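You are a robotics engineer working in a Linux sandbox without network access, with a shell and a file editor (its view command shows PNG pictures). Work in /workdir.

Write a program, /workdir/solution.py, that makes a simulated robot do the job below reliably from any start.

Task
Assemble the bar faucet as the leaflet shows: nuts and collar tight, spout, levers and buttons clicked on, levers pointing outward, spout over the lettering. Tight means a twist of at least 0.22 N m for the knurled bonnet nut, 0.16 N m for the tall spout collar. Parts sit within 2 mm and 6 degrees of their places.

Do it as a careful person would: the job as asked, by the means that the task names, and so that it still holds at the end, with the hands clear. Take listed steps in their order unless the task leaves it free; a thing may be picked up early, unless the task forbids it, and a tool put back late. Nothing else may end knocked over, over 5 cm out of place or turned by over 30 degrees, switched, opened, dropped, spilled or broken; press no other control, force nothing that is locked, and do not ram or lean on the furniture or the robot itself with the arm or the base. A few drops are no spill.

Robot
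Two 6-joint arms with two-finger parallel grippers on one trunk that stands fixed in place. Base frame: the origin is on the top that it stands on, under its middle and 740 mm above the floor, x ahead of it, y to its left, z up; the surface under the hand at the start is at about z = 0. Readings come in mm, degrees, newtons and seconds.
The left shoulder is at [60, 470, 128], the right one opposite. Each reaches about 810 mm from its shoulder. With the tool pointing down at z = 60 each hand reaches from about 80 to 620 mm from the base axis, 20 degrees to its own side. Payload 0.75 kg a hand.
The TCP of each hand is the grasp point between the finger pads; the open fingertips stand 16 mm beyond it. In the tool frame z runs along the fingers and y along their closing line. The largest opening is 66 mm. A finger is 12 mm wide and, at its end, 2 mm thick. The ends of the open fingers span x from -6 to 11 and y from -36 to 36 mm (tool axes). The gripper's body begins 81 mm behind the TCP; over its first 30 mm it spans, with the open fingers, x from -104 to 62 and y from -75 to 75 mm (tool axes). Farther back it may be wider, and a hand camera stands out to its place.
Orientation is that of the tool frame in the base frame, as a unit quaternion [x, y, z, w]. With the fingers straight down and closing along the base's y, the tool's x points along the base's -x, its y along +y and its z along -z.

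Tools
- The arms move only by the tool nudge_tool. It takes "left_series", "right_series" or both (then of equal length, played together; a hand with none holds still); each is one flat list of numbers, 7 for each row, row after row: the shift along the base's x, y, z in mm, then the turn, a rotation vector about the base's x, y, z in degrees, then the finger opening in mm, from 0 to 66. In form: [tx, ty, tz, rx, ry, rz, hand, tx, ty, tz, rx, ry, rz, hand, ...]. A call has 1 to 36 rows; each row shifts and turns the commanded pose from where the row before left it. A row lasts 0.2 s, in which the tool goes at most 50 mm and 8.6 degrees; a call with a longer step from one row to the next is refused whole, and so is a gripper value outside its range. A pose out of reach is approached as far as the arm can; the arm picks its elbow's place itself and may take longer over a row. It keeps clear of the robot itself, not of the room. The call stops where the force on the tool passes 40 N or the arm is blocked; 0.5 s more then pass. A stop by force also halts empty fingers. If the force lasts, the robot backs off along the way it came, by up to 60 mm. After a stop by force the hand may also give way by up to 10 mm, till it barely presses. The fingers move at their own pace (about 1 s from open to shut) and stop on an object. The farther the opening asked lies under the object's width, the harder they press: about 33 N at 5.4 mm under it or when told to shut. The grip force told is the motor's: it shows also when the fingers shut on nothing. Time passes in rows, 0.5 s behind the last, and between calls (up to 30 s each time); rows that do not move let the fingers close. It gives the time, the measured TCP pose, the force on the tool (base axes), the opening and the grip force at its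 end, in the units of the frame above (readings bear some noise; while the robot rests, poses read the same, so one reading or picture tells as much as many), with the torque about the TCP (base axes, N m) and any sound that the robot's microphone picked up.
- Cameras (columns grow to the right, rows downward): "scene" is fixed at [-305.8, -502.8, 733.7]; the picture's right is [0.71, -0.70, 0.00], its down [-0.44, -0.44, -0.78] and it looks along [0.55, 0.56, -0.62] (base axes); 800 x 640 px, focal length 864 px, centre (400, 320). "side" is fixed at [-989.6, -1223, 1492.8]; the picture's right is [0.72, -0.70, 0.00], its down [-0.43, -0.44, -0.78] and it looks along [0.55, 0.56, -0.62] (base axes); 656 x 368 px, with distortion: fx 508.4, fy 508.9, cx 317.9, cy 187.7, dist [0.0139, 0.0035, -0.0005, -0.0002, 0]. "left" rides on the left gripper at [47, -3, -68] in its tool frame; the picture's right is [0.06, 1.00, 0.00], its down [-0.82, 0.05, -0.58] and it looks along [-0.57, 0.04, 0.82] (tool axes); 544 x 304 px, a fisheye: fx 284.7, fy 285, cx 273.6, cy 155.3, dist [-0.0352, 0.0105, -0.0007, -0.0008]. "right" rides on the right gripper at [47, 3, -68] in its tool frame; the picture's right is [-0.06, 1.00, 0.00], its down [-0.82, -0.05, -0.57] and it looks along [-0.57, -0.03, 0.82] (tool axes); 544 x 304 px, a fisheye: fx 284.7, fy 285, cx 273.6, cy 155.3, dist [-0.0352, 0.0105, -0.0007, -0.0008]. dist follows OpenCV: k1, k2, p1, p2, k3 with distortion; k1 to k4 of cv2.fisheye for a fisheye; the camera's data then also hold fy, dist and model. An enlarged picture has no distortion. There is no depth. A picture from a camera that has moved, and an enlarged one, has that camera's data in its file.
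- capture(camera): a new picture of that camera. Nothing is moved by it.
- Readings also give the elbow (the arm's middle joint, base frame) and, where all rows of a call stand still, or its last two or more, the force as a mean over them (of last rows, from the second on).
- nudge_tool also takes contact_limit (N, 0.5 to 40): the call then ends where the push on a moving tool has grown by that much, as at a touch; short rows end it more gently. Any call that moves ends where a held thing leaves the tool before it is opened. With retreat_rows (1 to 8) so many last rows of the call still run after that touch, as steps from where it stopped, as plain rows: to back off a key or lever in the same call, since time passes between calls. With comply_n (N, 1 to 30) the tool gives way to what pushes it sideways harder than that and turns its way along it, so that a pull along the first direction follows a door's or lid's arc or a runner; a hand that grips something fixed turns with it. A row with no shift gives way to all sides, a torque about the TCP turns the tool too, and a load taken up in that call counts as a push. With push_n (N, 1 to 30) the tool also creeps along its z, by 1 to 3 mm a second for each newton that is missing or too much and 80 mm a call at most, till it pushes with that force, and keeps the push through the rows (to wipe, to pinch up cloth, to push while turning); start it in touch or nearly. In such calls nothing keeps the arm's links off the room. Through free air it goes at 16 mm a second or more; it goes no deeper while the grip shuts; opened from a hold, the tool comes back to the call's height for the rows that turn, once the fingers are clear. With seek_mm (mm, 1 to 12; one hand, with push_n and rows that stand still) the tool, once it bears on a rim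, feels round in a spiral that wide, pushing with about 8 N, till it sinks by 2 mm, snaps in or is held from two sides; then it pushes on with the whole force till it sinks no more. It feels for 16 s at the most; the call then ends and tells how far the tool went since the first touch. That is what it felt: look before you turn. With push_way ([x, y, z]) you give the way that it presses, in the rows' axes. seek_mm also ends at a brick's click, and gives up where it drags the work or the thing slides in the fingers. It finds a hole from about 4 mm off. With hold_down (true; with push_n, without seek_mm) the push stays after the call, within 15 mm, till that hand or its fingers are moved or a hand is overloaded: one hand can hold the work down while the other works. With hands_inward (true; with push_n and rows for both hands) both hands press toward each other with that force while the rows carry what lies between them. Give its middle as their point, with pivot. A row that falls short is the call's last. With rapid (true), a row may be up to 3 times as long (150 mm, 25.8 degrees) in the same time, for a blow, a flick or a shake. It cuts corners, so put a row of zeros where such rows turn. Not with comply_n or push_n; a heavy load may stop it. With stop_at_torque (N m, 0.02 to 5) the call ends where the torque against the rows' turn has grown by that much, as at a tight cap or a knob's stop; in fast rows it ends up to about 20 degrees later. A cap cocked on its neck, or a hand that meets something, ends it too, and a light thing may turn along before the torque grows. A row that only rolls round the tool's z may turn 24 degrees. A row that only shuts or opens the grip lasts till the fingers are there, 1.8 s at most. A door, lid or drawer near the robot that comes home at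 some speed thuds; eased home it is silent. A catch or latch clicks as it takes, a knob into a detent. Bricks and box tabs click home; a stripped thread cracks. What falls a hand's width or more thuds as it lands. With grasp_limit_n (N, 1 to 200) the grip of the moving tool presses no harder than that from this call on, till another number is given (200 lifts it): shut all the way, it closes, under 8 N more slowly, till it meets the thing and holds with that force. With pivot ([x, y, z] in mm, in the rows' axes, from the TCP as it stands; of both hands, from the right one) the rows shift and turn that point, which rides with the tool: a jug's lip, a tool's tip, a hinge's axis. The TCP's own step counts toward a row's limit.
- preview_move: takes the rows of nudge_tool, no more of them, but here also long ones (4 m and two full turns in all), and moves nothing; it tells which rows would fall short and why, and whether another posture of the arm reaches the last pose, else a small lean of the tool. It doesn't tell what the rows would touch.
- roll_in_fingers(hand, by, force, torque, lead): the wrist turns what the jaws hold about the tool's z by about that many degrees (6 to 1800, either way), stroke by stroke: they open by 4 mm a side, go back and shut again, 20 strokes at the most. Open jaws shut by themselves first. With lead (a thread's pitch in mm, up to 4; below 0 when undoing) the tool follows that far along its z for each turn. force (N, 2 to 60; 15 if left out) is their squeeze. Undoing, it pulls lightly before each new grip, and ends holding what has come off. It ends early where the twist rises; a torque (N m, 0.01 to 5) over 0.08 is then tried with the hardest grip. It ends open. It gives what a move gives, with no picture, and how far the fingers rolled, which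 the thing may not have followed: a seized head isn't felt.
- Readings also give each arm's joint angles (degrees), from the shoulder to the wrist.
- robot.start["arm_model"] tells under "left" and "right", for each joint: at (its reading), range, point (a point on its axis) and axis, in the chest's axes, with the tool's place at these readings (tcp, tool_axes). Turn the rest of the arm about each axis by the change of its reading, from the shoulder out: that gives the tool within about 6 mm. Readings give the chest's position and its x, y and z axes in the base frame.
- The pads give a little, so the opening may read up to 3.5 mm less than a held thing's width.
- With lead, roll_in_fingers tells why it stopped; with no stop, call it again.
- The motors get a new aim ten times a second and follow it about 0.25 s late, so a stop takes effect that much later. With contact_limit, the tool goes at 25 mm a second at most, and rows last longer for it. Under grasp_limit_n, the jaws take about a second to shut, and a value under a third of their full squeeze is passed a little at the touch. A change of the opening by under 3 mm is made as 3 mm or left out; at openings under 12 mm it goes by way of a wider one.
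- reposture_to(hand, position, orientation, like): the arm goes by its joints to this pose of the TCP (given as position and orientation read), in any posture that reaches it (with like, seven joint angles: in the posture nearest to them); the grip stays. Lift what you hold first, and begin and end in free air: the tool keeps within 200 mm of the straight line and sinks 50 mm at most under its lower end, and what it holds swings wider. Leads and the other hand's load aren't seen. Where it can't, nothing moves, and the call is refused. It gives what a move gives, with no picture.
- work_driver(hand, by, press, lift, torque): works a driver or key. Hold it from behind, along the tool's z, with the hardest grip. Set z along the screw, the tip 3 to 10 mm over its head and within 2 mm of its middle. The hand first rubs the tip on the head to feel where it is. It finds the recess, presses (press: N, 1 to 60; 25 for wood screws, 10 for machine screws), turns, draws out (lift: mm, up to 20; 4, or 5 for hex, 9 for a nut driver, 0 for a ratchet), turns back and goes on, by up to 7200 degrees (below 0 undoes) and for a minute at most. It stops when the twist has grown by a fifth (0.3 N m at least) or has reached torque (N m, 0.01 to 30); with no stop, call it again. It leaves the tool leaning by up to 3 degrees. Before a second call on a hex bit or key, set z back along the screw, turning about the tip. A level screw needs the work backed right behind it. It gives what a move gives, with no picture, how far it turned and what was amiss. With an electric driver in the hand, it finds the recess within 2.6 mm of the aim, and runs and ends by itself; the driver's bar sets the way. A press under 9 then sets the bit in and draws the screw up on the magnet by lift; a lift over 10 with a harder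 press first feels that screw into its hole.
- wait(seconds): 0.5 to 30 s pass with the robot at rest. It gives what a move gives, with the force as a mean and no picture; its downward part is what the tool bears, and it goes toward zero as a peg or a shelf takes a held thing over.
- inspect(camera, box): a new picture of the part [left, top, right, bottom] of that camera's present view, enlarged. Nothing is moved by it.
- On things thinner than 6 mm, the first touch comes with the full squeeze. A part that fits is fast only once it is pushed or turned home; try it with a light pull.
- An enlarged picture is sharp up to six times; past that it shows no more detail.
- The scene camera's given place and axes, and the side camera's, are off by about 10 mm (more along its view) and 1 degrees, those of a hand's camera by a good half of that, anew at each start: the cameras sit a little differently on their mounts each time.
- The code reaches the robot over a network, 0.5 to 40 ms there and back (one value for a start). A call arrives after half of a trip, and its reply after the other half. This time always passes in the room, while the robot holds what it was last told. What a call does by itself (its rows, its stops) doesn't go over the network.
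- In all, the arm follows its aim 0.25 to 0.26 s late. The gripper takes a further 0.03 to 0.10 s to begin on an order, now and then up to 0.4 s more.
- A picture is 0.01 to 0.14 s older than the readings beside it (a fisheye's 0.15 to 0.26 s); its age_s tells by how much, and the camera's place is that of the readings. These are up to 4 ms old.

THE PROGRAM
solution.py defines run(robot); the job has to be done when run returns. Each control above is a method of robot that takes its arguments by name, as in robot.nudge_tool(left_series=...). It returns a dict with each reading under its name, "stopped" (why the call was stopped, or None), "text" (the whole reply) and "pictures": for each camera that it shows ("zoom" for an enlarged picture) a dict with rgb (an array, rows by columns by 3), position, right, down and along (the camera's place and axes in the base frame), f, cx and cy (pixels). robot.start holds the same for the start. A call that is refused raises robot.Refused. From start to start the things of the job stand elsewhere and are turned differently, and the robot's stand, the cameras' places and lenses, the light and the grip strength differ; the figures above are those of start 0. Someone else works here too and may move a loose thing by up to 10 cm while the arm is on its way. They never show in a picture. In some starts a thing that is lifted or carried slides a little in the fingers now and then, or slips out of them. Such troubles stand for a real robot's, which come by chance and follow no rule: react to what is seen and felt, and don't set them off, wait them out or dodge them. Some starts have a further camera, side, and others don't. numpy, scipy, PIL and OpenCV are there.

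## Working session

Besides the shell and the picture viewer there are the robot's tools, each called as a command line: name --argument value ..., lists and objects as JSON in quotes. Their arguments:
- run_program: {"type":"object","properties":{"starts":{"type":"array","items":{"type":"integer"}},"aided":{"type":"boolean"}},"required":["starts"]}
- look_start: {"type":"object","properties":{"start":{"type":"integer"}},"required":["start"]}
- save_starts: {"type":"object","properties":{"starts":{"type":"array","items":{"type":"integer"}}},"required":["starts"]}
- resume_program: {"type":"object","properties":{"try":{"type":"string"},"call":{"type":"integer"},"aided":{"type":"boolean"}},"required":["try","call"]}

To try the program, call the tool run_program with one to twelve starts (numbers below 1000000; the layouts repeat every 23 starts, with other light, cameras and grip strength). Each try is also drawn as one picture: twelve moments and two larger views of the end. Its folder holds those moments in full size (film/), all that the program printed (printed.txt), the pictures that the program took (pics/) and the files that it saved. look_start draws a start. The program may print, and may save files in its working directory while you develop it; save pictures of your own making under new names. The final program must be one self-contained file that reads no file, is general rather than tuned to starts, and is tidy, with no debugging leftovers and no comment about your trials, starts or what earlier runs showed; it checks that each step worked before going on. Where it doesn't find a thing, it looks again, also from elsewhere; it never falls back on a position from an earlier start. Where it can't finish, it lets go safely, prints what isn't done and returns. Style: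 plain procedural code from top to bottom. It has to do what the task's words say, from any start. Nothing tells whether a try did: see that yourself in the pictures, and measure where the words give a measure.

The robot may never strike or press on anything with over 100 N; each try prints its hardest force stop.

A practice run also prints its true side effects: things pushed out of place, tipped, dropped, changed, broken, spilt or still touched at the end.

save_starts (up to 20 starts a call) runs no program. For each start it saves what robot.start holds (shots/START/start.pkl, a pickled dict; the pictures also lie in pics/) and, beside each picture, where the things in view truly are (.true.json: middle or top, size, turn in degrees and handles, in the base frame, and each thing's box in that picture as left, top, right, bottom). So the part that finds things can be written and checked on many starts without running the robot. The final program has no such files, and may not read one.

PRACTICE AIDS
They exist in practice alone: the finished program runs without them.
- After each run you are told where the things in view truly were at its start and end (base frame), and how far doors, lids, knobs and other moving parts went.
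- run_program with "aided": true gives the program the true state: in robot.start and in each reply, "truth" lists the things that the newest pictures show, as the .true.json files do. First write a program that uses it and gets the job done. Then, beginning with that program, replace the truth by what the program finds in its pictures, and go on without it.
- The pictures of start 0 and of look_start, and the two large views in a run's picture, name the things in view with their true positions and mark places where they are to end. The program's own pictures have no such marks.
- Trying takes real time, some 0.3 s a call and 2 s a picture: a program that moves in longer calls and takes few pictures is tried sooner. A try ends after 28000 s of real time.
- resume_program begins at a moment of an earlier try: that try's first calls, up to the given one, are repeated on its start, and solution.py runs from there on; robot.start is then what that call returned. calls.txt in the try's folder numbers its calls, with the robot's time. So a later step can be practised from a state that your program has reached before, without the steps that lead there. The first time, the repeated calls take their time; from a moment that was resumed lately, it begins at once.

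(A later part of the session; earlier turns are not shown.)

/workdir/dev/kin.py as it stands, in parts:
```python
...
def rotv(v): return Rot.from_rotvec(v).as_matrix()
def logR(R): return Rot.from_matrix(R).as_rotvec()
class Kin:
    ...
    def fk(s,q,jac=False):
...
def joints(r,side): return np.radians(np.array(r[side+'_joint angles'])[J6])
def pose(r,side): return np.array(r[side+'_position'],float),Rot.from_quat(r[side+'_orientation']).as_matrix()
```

run_program --starts '[0,1,2,3]'

```text
start 0: the program ran to its end; ended at 78 s after 105 calls; force stops 0; side effects: none; picture: runs/004_start0/film.png
truly, at the start (base frame, mm): brass tap body middle [248.0, 7.0, 36.0], turned -88.0 degrees; chrome deck cover middle [385.0, 316.0, 18.0], turned 154.0 degrees; seat seal middle [196.0, 168.0, 15.0], turned 162.0 degrees; seat seal middle [324.0, 412.0, 5.0], turned 70.0 degrees; seat seal middle [429.0, 202.0, 5.0], turned 35.0 degrees; valve cartridge middle [263.0, 320.0, 33.0], turned -92.0 degrees; valve cartridge middle [151.0, -26.0, 23.0], turned 173.0 degrees; knurled bonnet nut middle [394.0, 91.0, 16.0], turned -113.0 degrees; knurled bonnet nut middle [290.0, -369.0, 21.0], turned 11.0 degrees; tall spout collar middle [325.0, -207.0, 28.0], turned 54.0 degrees; red banded lever middle [260.0, -202.0, 24.0], turned -90.0 degrees; blue banded lever middle [193.0, -230.0, 24.0], turned -5.0 degrees; index button middle [380.0, -165.0, 16.0], turned -90.0 degrees; index button middle [380.0, -225.0, 16.0], turned -90.0 degrees; gooseneck spout middle [325.0, -310.0, 100.0], turned -90.0 degrees; spout parts board middle [285.0, -240.0, 27.0], turned -90.0 degrees
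truly, at the end (base frame, mm): brass tap body middle [248.0, 7.0, 36.0], turned -88.0 degrees; chrome deck cover middle [385.0, 316.0, 18.0], turned 154.0 degrees; seat seal middle [196.0, 168.0, 15.0], turned 162.0 degrees; seat seal middle [324.0, 412.0, 5.0], turned 70.0 degrees; seat seal middle [429.0, 202.0, 5.0], turned 35.0 degrees; valve cartridge middle [263.0, 320.0, 33.0], turned -92.0 degrees; valve cartridge middle [151.0, -26.0, 23.0], turned 173.0 degrees; knurled bonnet nut middle [394.0, 91.0, 16.0], turned -113.0 degrees; knurled bonnet nut middle [290.0, -369.0, 21.0], turned 11.0 degrees; tall spout collar middle [325.0, -207.0, 28.0], turned 54.0 degrees; red banded lever middle [260.0, -202.0, 24.0], turned -90.0 degrees; blue banded lever middle [193.0, -230.0, 24.0], turned -5.0 degrees; index button middle [380.0, -165.0, 16.0], turned -90.0 degrees; index button middle [380.0, -225.0, 16.0], turned -90.0 degrees; gooseneck spout middle [325.0, -310.0, 100.0], turned -90.0 degrees; spout parts board middle [285.0, -240.0, 27.0], turned -90.0 degrees
1798192233.6876361

start 1: the program ran to its end; ended at 79 s after 105 calls; force stops 0; side effects: none; picture: runs/004_start1/film.png
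truly, at the start (base frame, mm): brass tap body middle [330.0, -1.0, 36.0], turned -88.0 degrees; chrome deck cover middle [370.0, 246.0, 18.0], turned 180.0 degrees; seat seal middle [206.0, 30.0, 5.0], turned 147.0 degrees; seat seal middle [163.0, 113.0, 5.0], turned -106.0 degrees; seat seal middle [219.0, 141.0, 10.0], turned 35.0 degrees; valve cartridge middle [320.0, 307.0, 33.0], turned -88.0 degrees; valve cartridge middle [197.0, 231.0, 23.0], turned 9.0 degrees; knurled bonnet nut middle [172.0, -284.0, 16.0], turned 8.0 degrees; knurled bonnet nut middle [479.0, -336.0, 16.0], turned 156.0 degrees; tall spout collar middle [211.0, -47.0, 18.0], turned 13.0 degrees; red banded lever middle [310.0, -202.0, 24.0], turned -90.0 degrees; blue banded lever middle [163.0, -136.0, 14.0], turned -160.0 degrees; index button middle [430.0, -165.0, 16.0], turned -90.0 degrees; index button middle [430.0, -225.0, 16.0], turned -90.0 degrees; gooseneck spout middle [375.0, -310.0, 100.0], turned -90.0 degrees; valve parts board middle [332.0, 263.0, 5.0], turned -88.0 degrees
truly, at the end (base frame, mm): brass tap body middle [330.0, -1.0, 36.0], turned -88.0 degrees; chrome deck cover middle [370.0, 246.0, 18.0], turned 180.0 degrees; seat seal middle [206.0, 30.0, 5.0], turned 147.0 degrees; seat seal middle [163.0, 113.0, 5.0], turned -106.0 degrees; seat seal middle [219.0, 141.0, 10.0], turned 35.0 degrees; valve cartridge middle [320.0, 307.0, 33.0], turned -88.0 degrees; valve cartridge middle [197.0, 231.0, 23.0], turned 9.0 degrees; knurled bonnet nut middle [172.0, -284.0, 16.0], turned 8.0 degrees; knurled bonnet nut middle [479.0, -336.0, 16.0], turned 156.0 degrees; tall spout collar middle [211.0, -47.0, 18.0], turned 13.0 degrees; red banded lever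 middle [310.0, -202.0, 24.0], turned -90.0 degrees; blue banded lever middle [163.0, -136.0, 14.0], turned -160.0 degrees; index button middle [430.0, -165.0, 16.0], turned -90.0 degrees; index button middle [430.0, -225.0, 16.0], turned -90.0 degrees; gooseneck spout middle [375.0, -310.0, 100.0], turned -90.0 degrees; spout parts board middle [335.0, -240.0, 27.0], turned -90.0 degrees
1798192228.0524974

start 2: the program ran to its end; ended at 77 s after 105 calls; force stops 0; side effects: none; picture: runs/004_start2/film.png
truly, at the start (base frame, mm): brass tap body middle [275.0, -40.0, 36.0], turned -90.0 degrees; chrome deck cover middle [112.0, 312.0, 8.0], turned -114.0 degrees; seat seal middle [173.0, 56.0, 5.0], turned -58.0 degrees; seat seal middle [366.0, 9.0, 5.0], turned -154.0 degrees; seat seal middle [205.0, 381.0, 5.0], turned -103.0 degrees; valve cartridge middle [275.0, 255.0, 33.0], turned -90.0 degrees; valve cartridge middle [365.0, 79.0, 23.0], turned 113.0 degrees; knurled bonnet nut middle [409.0, -87.0, 16.0], turned -84.0 degrees; knurled bonnet nut middle [230.0, -431.0, 16.0], turned -109.0 degrees; tall spout collar middle [66.0, -298.0, 18.0], turned -33.0 degrees; red banded lever middle [260.0, -252.0, 24.0], turned -90.0 degrees; blue banded lever middle [97.0, -197.0, 14.0], turned -142.0 degrees; index button middle [380.0, -215.0, 16.0], turned -90.0 degrees; index button middle [380.0, -275.0, 16.0], turned -90.0 degrees; gooseneck spout middle [325.0, -360.0, 100.0], turned -90.0 degrees; spout parts board middle [285.0, -290.0, 27.0], turned -90.0 degrees
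truly, at the end (base frame, mm): brass tap body middle [275.0, -40.0, 36.0], turned -90.0 degrees; chrome deck cover middle [112.0, 312.0, 8.0], turned -114.0 degrees; seat seal middle [173.0, 56.0, 5.0], turned -58.0 degrees; seat seal middle [366.0, 9.0, 5.0], turned -154.0 degrees; seat seal middle [205.0, 381.0, 5.0], turned -103.0 degrees; valve cartridge middle [275.0, 255.0, 33.0], turned -90.0 degrees; valve cartridge middle [365.0, 79.0, 23.0], turned 113.0 degrees; knurled bonnet nut middle [409.0, -87.0, 16.0], turned -84.0 degrees; knurled bonnet nut middle [230.0, -431.0, 16.0], turned -109.0 degrees; tall spout collar middle [66.0, -298.0, 18.0], turned -33.0 degrees; red banded lever middle [260.0, -252.0, 24.0], turned -90.0 degrees; blue banded lever middle [97.0, -197.0, 14.0], turned -142.0 degrees; index button middle [380.0, -215.0, 16.0], turned -90.0 degrees; index button middle [380.0, -275.0, 16.0], turned -90.0 degrees; gooseneck spout middle [325.0, -360.0, 100.0], turned -90.0 degrees; valve parts board middle [285.0, 210.0, 5.0], turned -90.0 degrees
1798192227.6561007

start 3: the program ran to its end; ended at 77 s after 105 calls; force stops 0; side effects: none; picture: runs/004_start3/film.png
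truly, at the start (base frame, mm): brass tap body middle [307.0, 2.0, 36.0], turned -90.0 degrees; chrome deck cover middle [476.0, 299.0, 17.0], turned -165.0 degrees; seat seal middle [319.0, 453.0, 5.0], turned -105.0 degrees; seat seal middle [336.0, 125.0, 5.0], turned -64.0 degrees; seat seal middle [174.0, 137.0, 5.0], turned -140.0 degrees; valve cartridge middle [335.0, 301.0, 33.0], turned -88.0 degrees; valve cartridge middle [189.0, 183.0, 23.0], turned 129.0 degrees; knurled bonnet nut middle [253.0, -408.0, 16.0], turned 57.0 degrees; knurled bonnet nut middle [517.0, -249.0, 16.0], turned 47.0 degrees; tall spout collar middle [172.0, -251.0, 18.0], turned -53.0 degrees; red banded lever middle [310.0, -202.0, 24.0], turned -90.0 degrees; blue banded lever middle [166.0, -366.0, 14.0], turned -148.0 degrees; index button middle [430.0, -165.0, 16.0], turned -90.0 degrees; index button middle [430.0, -225.0, 16.0], turned -90.0 degrees; gooseneck spout middle [375.0, -310.0, 100.0], turned -90.0 degrees; spout parts board middle [335.0, -240.0, 27.0], turned -90.0 degrees
truly, at the end (base frame, mm): brass tap body middle [307.0, 2.0, 36.0], turned -90.0 degrees; chrome deck cover middle [476.0, 299.0, 17.0], turned -165.0 degrees; seat seal middle [319.0, 453.0, 5.0], turned -105.0 degrees; seat seal middle [336.0, 125.0, 5.0], turned -64.0 degrees; seat seal middle [174.0, 137.0, 5.0], turned -140.0 degrees; valve cartridge middle [335.0, 301.0, 33.0], turned -88.0 degrees; valve cartridge middle [189.0, 183.0, 23.0], turned 129.0 degrees; knurled bonnet nut middle [253.0, -408.0, 16.0], turned 57.0 degrees; knurled bonnet nut middle [517.0, -249.0, 16.0], turned 47.0 degrees; tall spout collar middle [172.0, -251.0, 18.0], turned -53.0 degrees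; red banded lever middle [310.0, -202.0, 24.0], turned -90.0 degrees; blue banded lever middle [166.0, -366.0, 14.0], turned -148.0 degrees; index button middle [430.0, -165.0, 16.0], turned -90.0 degrees; index button middle [430.0, -225.0, 16.0], turned -90.0 degrees; gooseneck spout middle [375.0, -310.0, 100.0], turned -90.0 degrees; spout parts board middle [335.0, -240.0, 27.0], turned -90.0 degrees
1798192231.4108093
```

```bash
cd /workdir; cat > dev/plot.py <<'EOF'
import numpy as np, cv2
def panel(series,title='',w=400,h=260,eq=False):
    img=np.full((h,w,3),255,np.uint8)
    X=np.concatenate([np.asarray(s[0],float) for s in series]);Y=np.concatenate([np.asarray(s[1],float) for s in series])
    x0,x1,y0,y1=X.min(),X.max()+1e-9,Y.min(),Y.max()+1e-9
    cols=[(200,0,0),(0,140,0),(0,0,220),(0,140,200),(150,0,150),(90,90,90)]
    f=lambda x,y:(int(40+(x-x0)/(x1-x0)*(w-50)),int(h-20-(y-y0)/(y1-y0)*(h-45)))
    if y0<0<y1: cv2.line(img,f(x0,0),f(x1,0),(200,200,200))
    for i,s in enumerate(series):
        P=[f(a,b) for a,b in zip(s[0],s[1])]
        if len(s)<3:
            for a,b in zip(P,P[1:]): cv2.line(img,a,b,cols[i%6],1,cv2.LINE_AA)
        for a in P: cv2.circle(img,a,2,cols[i%6],-1)
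    T=lambda t,p: cv2.putText(img,t,p,0,0.38,(0,0,0),1,cv2.LINE_AA)
    T(title,(45,12));T('%.3g'%y1,(0,25));T('%.3g'%y0,(0,h-20));T('%.3g'%x0,(40,h-5));T('%.3g'%x1,(w-40,h-5))
    return img
def grid(ims,n,fn):
    h=max(i.shape[0] for i in ims);w=max(i.shape[1] for i in ims)
    ims=[np.pad(i,((0,h-i.shape[0]),(0,w-i.shape[1]),(0,0))) for i in ims]
    while len(ims)%n: ims.append(np.zeros_like(ims[0]))
    cv2.imwrite(fn,np.vstack([np.hstack(ims[i:i+n]) for i in range(0,len(ims),n)]))
EOF
cat > dev/a1.py <<'EOF'
import sys,pickle; sys.path.insert(0,'dev')
from kin import *; from plot import *
S=[[[] for _ in range(6)] for _ in range(2)]
for st in range(4):
    s,log=pickle.load(open(f'runs/004_start{st}/log.pkl','rb')); K=Kin(s,'left')
    E=[];D={j:[] for j in range(6)}
    for tag,qc,r in log:
        q=joints(r,'left'); p,R=pose(r,'left'); pp,RR,J,P=K.fk(q,True)
        E.append(np.r_[p-pp,np.degrees(logR(R@RR.T))])
        A=np.vstack([np.eye(6)/np.radians(0.03),J[:3]/0.03,J[3:]/0.0006]); b=np.r_[np.zeros(6),(p-pp)/0.03,logR(R@RR.T)/0.0006]
        q=q+np.linalg.lstsq(A,b,rcond=None)[0]
        F=np.array(r['left_ft_force']); T=np.array(r['left_wrist_torque'])
        tau=np.array([np.cross(J[3:,i],P[4]-P[i])@F/1000+J[3:,i]@T for i in range(6)])
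        if tag!='to': D[tag].append((np.degrees(qc[tag]),np.degrees(q[tag]-qc[tag]),tau[tag],np.degrees(q[tag])))
    E=np.array(E); print(st,E.mean(0).round(2),E.std(0).round(2),s['left_position'],s['left_ft_force'])
    for j in range(6):
        d=np.array(D[j]); S[0][j].append((d[:,0]-d[0,0],d[:,3]-d[0,0])); S[1][j].append((d[:,1],d[:,2]))
grid([panel(S[0][j],f'j{j} q vs cmd') for j in range(6)]+[panel(S[1][j],f'j{j} tau vs err') for j in range(6)],3,'m0.png')
EOF
python3 dev/a1.py
```

```text
0 [-0.02 -0.07  0.    0.    0.    0.02] [0.3  0.21 0.3  0.06 0.06 0.05] [322.3, 147.2, 226.7] [0.0, -0.2, -0.2]
1 [-0.12 -0.01 -0.1   0.02  0.01  0.02] [0.22 0.19 0.36 0.07 0.07 0.05] [367.4, 200.9, 226.2] [0.4, 0.1, -0.1]
2 [ 0.1   0.05  0.07 -0.02 -0.   -0.01] [0.27 0.24 0.28 0.07 0.05 0.05] [346.9, 72.7, 225.4] [-0.4, 1.2, -0.1]
3 [-0.03  0.01  0.04 -0.01 -0.01 -0.01] [0.28 0.19 0.27 0.06 0.06 0.06] [338.8, 105.3, 263.5] [0.6, 0.4, -0.4]
```

View /workdir/m0.png

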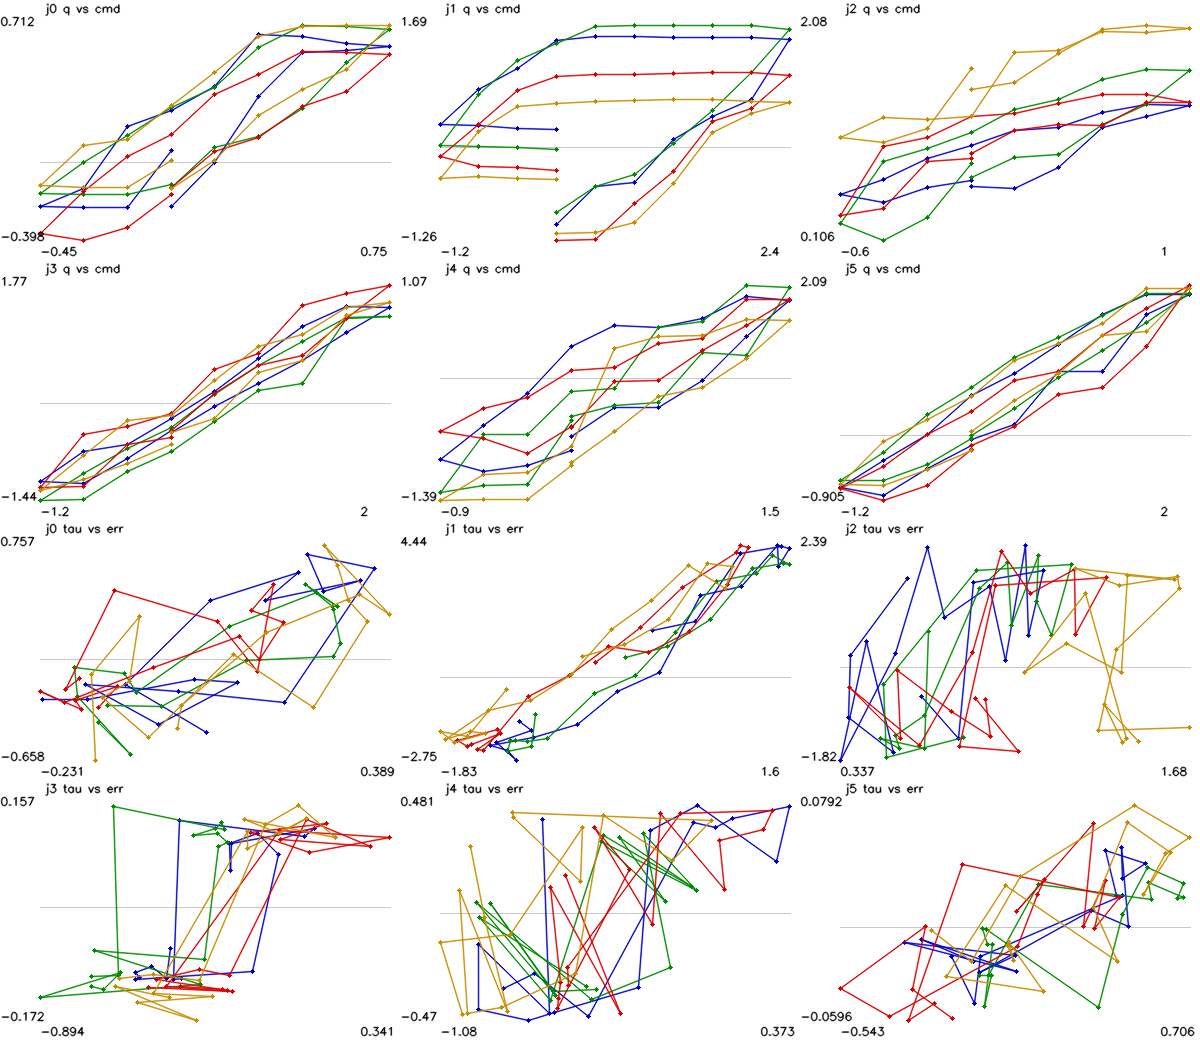

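```bash
cd /workdir; cat > dev/armx.py <<'EOF'
import pickle,time
DOWN=np.diag([-1,1,-1.])
def Rz(d): return rotv([0,0,np.radians(d)])
def Ry(d): return rotv([0,np.radians(d),0])
def Rx(d): return rotv([np.radians(d),0,0])
LOG=[]
class Arm:
    def __init__(s,robot,side):
        s.robot=robot; s.side=side; s.K=Kin(robot.start,side); s.r=robot.start
        s.p,s.R=pose(s.r,side); s.w=66.
    def rows(s,p,R,w=None,v=40,va=8,still=1):
        if w is not None: s.w=float(w)
        d=np.array(p,float)-s.p; a=np.degrees(logR(R@s.R.T))
        n=int(max(1,np.ceil(np.linalg.norm(d)/v),np.ceil(np.linalg.norm(a)/va)))
        s.p=np.array(p,float); s.R=R
        return [[*map(float,d/n),*map(float,a/n),s.w]]*n+[[0,0,0,0,0,0,s.w]]*still
    def send(s,rows,**k):
        for i in range(0,len(rows),36):
            s.r=s.robot.nudge_tool(**{s.side+'_series':sum(rows[i:i+36],[])},**k)
            if s.r['stopped']: print('STOP',s.r['stopped']); break
        return s.r
    def go(s,p,R,w=None,**k): return s.send(s.rows(p,R,w,**k))
    def snap(s,tag,box=None,cam=None):
        cam=cam or s.side
        r=s.robot.capture(camera=cam) if box is None else s.robot.inspect(camera=cam,box=box)
        pic=r['pictures'][cam if box is None else 'zoom']
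        LOG.append(dict(tag=tag,side=s.side,cam=cam,pic=pic,cmd=(s.p.copy(),s.R.copy()),r={k:v for k,v in s.r.items() if k not in('pictures','text')},truth=r.get('truth')))
        return pic
def save(robot): pickle.dump((dict(robot.start),LOG),open('log.pkl','wb'))
def proj(pic,P):
    d=np.array(P,float)-pic['position']; return pic['cx']+pic['f']*(d@pic['right'])/(d@pic['along']),pic['cy']+pic['f']*(d@pic['down'])/(d@pic['along'])
EOF
cat > dev/e2.py <<'EOF'
def run(robot):
    L=Arm(robot,'left'); Rr=Arm(robot,'right')
    T={}
    for t in robot.start['truth']: T.setdefault(t['name'],[]).append(t)
    C=lambda n,i=0: np.array(T[n][i]['centre'])
    body=C('brass tap body')
    Rr.go([250,-250,300],DOWN)
    L.go([250,300,260],DOWN)
    sc=robot.start['pictures']['scene']
    for n in T:
        for t in T[n]:
            u,v=proj(sc,t['centre']); h=60 if max(t['size'])<100 else 110
            b=[max(0,u-h),max(0,v-h*.8),min(800,u+h),min(640,v+h*.8)]
            if 'board' not in n: L.snap('scene '+n,[int(x) for x in b],'scene')
    for w in (66,50,36,26,18,10,0):
        L.go(L.p,DOWN,w,still=4); L.snap('fing%d'%w); L.snap('fingz%d'%w,[122,3,425,303])
    L.go(L.p,DOWN,66)
    for n,i,z in (('valve cartridge',0,45),('seat seal',0,35),('chrome deck cover',0,50),('knurled bonnet nut',0,45)):
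        c=C(n,i); L.go([c[0],c[1],170],DOWN); L.snap('hi '+n); L.go(c+[20,0,z],DOWN,v=25); L.snap(n); L.snap(n+' z',[174,3,374,203]); L.go([c[0],c[1],170],DOWN)
    for A,sg in ((L,1),(Rr,-1)):
        for dx,dy,z,rz,ry in ((40,0,220,0,0),(40,0,150,0,0),(30,50,120,0,0),(30,0,120,0,0),(30,-50,120,0,0),(20,0,150,45,0),(0,40,150,90,0),(0,-40,150,-90,0),(20,0,150,-45,0),(40,0,170,0,25),(-10,0,170,0,-20),(80,0,200,0,0),(80,80*sg,200,0,20)):
            A.go([body[0]+dx,body[1]+dy,z],Rz(rz)@Ry(ry)@DOWN); A.snap('cal'); A.snap('calz',[122,3,425,303])
        A.go([250,sg*300,300],DOWN) if sg>0 else None
    for n,i,z in (('red banded lever',0,50),('index button',0,40),('tall spout collar',0,55),('blue banded lever',0,50)):
        c=C(n,i); Rr.go([c[0],c[1],170],DOWN); Rr.snap('hi '+n); Rr.go(c+[20,0,z],DOWN,v=25); Rr.snap(n); Rr.snap(n+' z',[174,3,374,203]); Rr.go([c[0],c[1],170],DOWN)
    save(robot)
EOF
cat dev/kin.py dev/armx.py dev/e2.py > solution.py
```

```text
(no output)
```

run_program --starts '[0,1]' --aided true

```text
start 0: the program ran to its end; ended at 108 s after 166 calls; force stops 0; side effects: none; picture: runs/005_start0/film.png
truly, at the start (base frame, mm): brass tap body middle [248.0, 7.0, 36.0], turned -88.0 degrees; chrome deck cover middle [385.0, 316.0, 18.0], turned 154.0 degrees; seat seal middle [196.0, 168.0, 15.0], turned 162.0 degrees; seat seal middle [324.0, 412.0, 5.0], turned 70.0 degrees; seat seal middle [429.0, 202.0, 5.0], turned 35.0 degrees; valve cartridge middle [263.0, 320.0, 33.0], turned -92.0 degrees; valve cartridge middle [151.0, -26.0, 23.0], turned 173.0 degrees; knurled bonnet nut middle [394.0, 91.0, 16.0], turned -113.0 degrees; knurled bonnet nut middle [290.0, -369.0, 21.0], turned 11.0 degrees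; tall spout collar middle [325.0, -207.0, 28.0], turned 54.0 degrees; red banded lever middle [260.0, -202.0, 24.0], turned -90.0 degrees; blue banded lever middle [193.0, -230.0, 24.0], turned -5.0 degrees; index button middle [380.0, -165.0, 16.0], turned -90.0 degrees; index button middle [380.0, -225.0, 16.0], turned -90.0 degrees; gooseneck spout middle [325.0, -310.0, 100.0], turned -90.0 degrees; spout parts board middle [285.0, -240.0, 27.0], turned -90.0 degrees
truly, at the end (base frame, mm): brass tap body middle [248.0, 7.0, 36.0], turned -88.0 degrees; chrome deck cover middle [385.0, 316.0, 18.0], turned 154.0 degrees; seat seal middle [196.0, 168.0, 15.0], turned 162.0 degrees; seat seal middle [324.0, 412.0, 5.0], turned 70.0 degrees; seat seal middle [429.0, 202.0, 5.0], turned 35.0 degrees; valve cartridge middle [263.0, 320.0, 33.0], turned -92.0 degrees; valve cartridge middle [151.0, -26.0, 23.0], turned 173.0 degrees; knurled bonnet nut middle [394.0, 91.0, 16.0], turned -113.0 degrees; knurled bonnet nut middle [290.0, -369.0, 21.0], turned 11.0 degrees; tall spout collar middle [325.0, -207.0, 28.0], turned 54.0 degrees; red banded lever middle [260.0, -202.0, 24.0], turned -90.0 degrees; blue banded lever middle [193.0, -230.0, 24.0], turned -5.0 degrees; index button middle [380.0, -165.0, 16.0], turned -90.0 degrees; index button middle [380.0, -225.0, 16.0], turned -90.0 degrees; gooseneck spout middle [325.0, -310.0, 100.0], turned -90.0 degrees; spout parts board middle [285.0, -240.0, 27.0], turned -90.0 degrees

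start 1: the program ran to its end; ended at 113 s after 166 calls; force stops 0; side effects: none; picture: runs/005_start1/film.png
truly, at the start (base frame, mm): brass tap body middle [330.0, -1.0, 36.0], turned -88.0 degrees; chrome deck cover middle [370.0, 246.0, 18.0], turned 180.0 degrees; seat seal middle [206.0, 30.0, 5.0], turned 147.0 degrees; seat seal middle [163.0, 113.0, 5.0], turned -106.0 degrees; seat seal middle [219.0, 141.0, 10.0], turned 35.0 degrees; valve cartridge middle [320.0, 307.0, 33.0], turned -88.0 degrees; valve cartridge middle [197.0, 231.0, 23.0], turned 9.0 degrees; knurled bonnet nut middle [172.0, -284.0, 16.0], turned 8.0 degrees; knurled bonnet nut middle [479.0, -336.0, 16.0], turned 156.0 degrees; tall spout collar middle [211.0, -47.0, 18.0], turned 13.0 degrees; red banded lever middle [310.0, -202.0, 24.0], turned -90.0 degrees; blue banded lever middle [163.0, -136.0, 14.0], turned -160.0 degrees; index button middle [430.0, -165.0, 16.0], turned -90.0 degrees; index button middle [430.0, -225.0, 16.0], turned -90.0 degrees; gooseneck spout middle [375.0, -310.0, 100.0], turned -90.0 degrees; valve parts board middle [332.0, 263.0, 5.0], turned -88.0 degrees
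truly, at the end (base frame, mm): brass tap body middle [330.0, -1.0, 36.0], turned -88.0 degrees; chrome deck cover middle [370.0, 246.0, 18.0], turned 180.0 degrees; seat seal middle [206.0, 30.0, 5.0], turned 147.0 degrees; seat seal middle [163.0, 113.0, 5.0], turned -106.0 degrees; seat seal middle [219.0, 141.0, 10.0], turned 35.0 degrees; valve cartridge middle [320.0, 307.0, 33.0], turned -88.0 degrees; valve cartridge middle [197.0, 231.0, 23.0], turned 9.0 degrees; knurled bonnet nut middle [172.0, -284.0, 16.0], turned 8.0 degrees; knurled bonnet nut middle [479.0, -336.0, 16.0], turned 156.0 degrees; tall spout collar middle [211.0, -47.0, 18.0], turned 13.0 degrees; red banded lever middle [310.0, -202.0, 24.0], turned -90.0 degrees; blue banded lever middle [163.0, -136.0, 14.0], turned -160.0 degrees; index button middle [430.0, -165.0, 16.0], turned -90.0 degrees; index button middle [430.0, -225.0, 16.0], turned -90.0 degrees; gooseneck spout middle [375.0, -310.0, 100.0], turned -90.0 degrees; spout parts board middle [335.0, -240.0, 27.0], turned -90.0 degrees
```

```bash
cd /workdir; df -h /workdir | tail -1; cat > dev/show.py <<'EOF'
import sys,pickle,cv2; sys.path.insert(0,'dev')
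from plot import *
def load(run): return pickle.load(open(f'runs/{run}/log.pkl','rb'))
def lab(e,sc=1):
    im=cv2.cvtColor(e['pic']['rgb'],cv2.COLOR_RGB2BGR)
    if sc!=1: im=cv2.resize(im,None,fx=sc,fy=sc,interpolation=cv2.INTER_AREA)
    cv2.putText(im,e['tag'],(3,12),0,0.45,(0,255,255),1,cv2.LINE_AA); return im
EOF
python3 -c "
import sys; sys.path.insert(0,'dev')
from show import *
s,L=load('005_start0')
grid([lab(e) for e in L if e['tag'].endswith(' z')]+[lab(e) for e in L if e['tag']=='calz'][3:4],3,'m0.png')
grid([lab(e) for e in L if e['tag'].startswith('fing') and 'z' not in e['tag']][:6:2]+[lab(e) for e in L if e['tag'] in('fingz36','fingz18','fingz0')],3,'m1.png')
print([(e['tag'],e['pic']['rgb'].shape,e['pic']['f'],e['pic']['cx'],e['pic']['cy'],e['r']['left_width']) for e in L if e['tag'].startswith('fing')])
"
```

```text
/dev/vda        252G  1.7G   80G   3% /
[('fing66', (304, 544, 3), 284.7, 273.6, 155.3, 66.0), ('fingz66', (544, 544, 3), 399.7, 272.0, 277.0, 66.0), ('fing50', (304, 544, 3), 284.7, 273.6, 155.3, 50.0), ('fingz50', (544, 544, 3), 399.7, 272.0, 277.0, 50.0), ('fing36', (304, 544, 3), 284.7, 273.6, 155.3, 36.0), ('fingz36', (544, 544, 3), 399.7, 272.0, 277.0, 36.0), ('fing26', (304, 544, 3), 284.7, 273.6, 155.3, 26.0), ('fingz26', (544, 544, 3), 399.7, 272.0, 277.0, 26.0), ('fing18', (304, 544, 3), 284.7, 273.6, 155.3, 18.0), ('fingz18', (544, 544, 3), 399.7, 272.0, 277.0, 18.0), ('fing10', (304, 544, 3), 284.7, 273.6, 155.3, 10.0), ('fingz10', (544, 544, 3), 399.7, 272.0, 277.0, 10.0), ('fing0', (304, 544, 3), 284.7, 273.6, 155.3, 0.0), ('fingz0', (544, 544, 3), 399.7, 272.0, 277.0, 0.0)]
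```

View /workdir/m0.png

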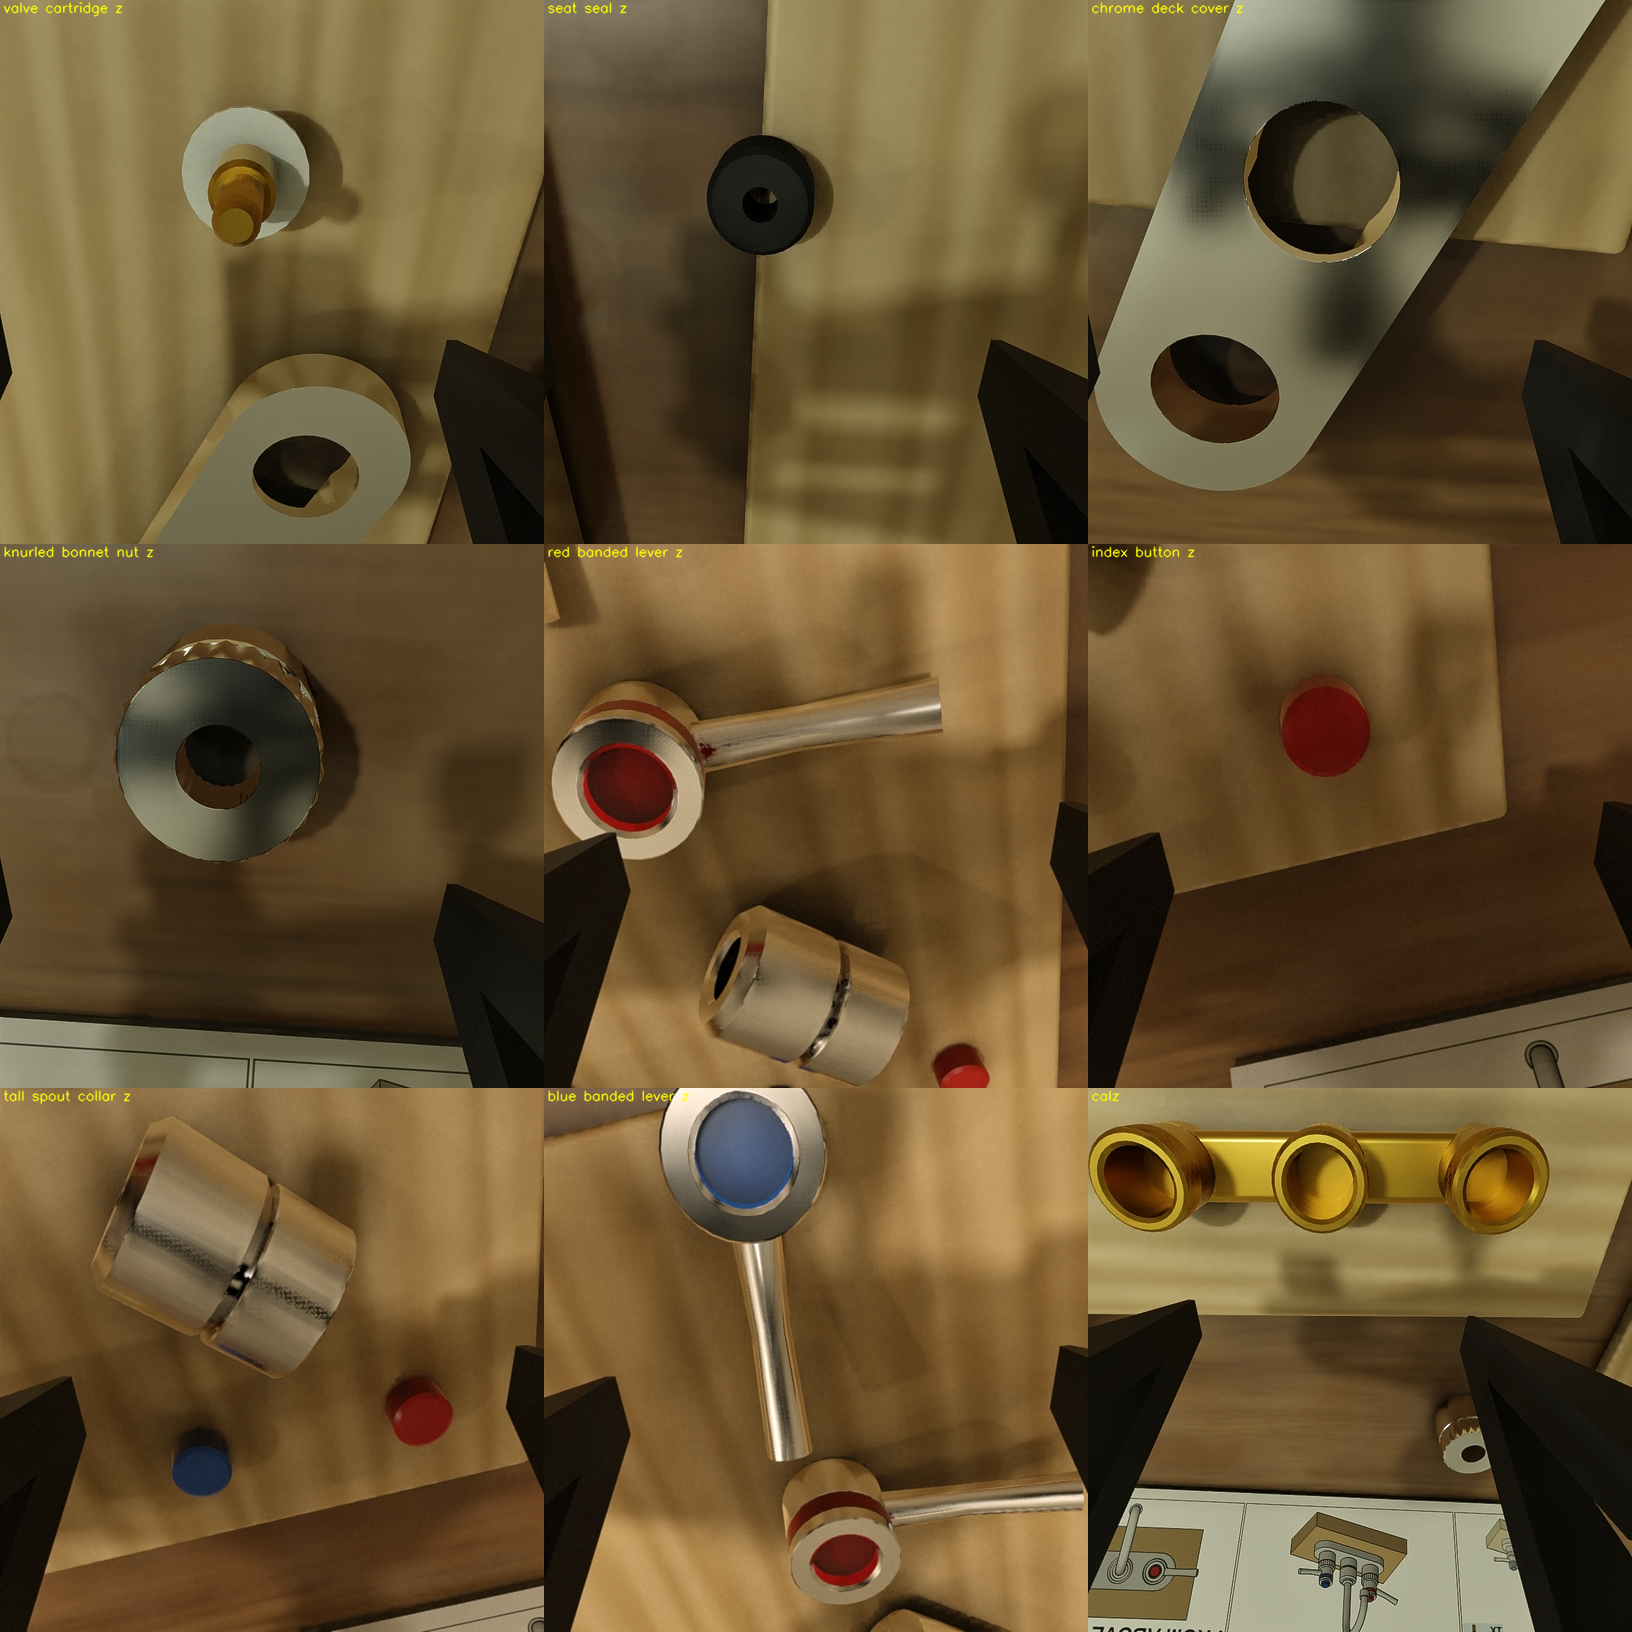

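View /workdir/m1.png

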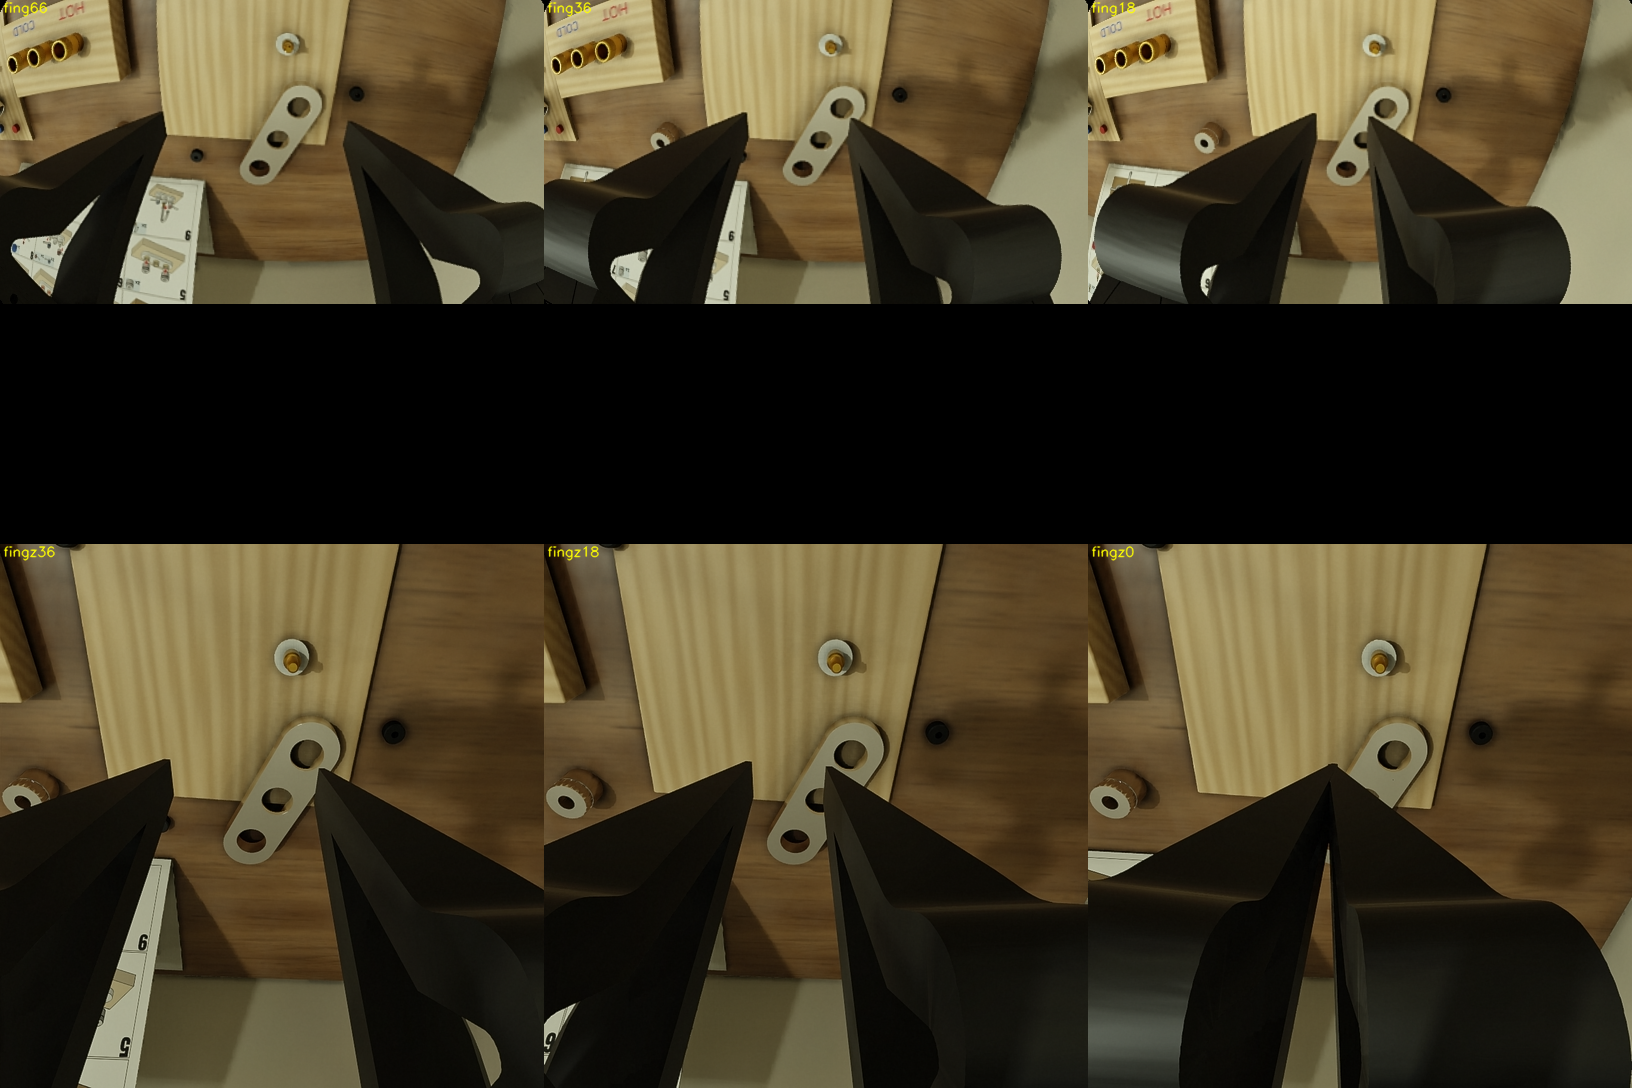

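```bash
cd /workdir; python3 -c "
import sys; sys.path.insert(0,'dev')
from show import *
s,L=load('005_start1')
E=[e for e in L if e['tag'].startswith('scene')]
print([(i,e['tag']) for i,e in enumerate(E)])
crop=lambda im: im[120:520,200:600]
grid([crop(lab(E[i])) for i in (2,4,6,7,9,10,11,12)],4,'m1.png')
a=cv2.imread('m1.png'); b=np.hstack([lab(E[0]),lab(E[14])]); cv2.imwrite('m0.png',np.vstack([a,b]))
"
```

```text
[(0, 'scene brass tap body'), (1, 'scene chrome deck cover'), (2, 'scene seat seal'), (3, 'scene seat seal'), (4, 'scene seat seal'), (5, 'scene valve cartridge'), (6, 'scene valve cartridge'), (7, 'scene knurled bonnet nut'), (8, 'scene knurled bonnet nut'), (9, 'scene tall spout collar'), (10, 'scene red banded lever'), (11, 'scene blue banded lever'), (12, 'scene index button'), (13, 'scene index button'), (14, 'scene gooseneck spout')]
```

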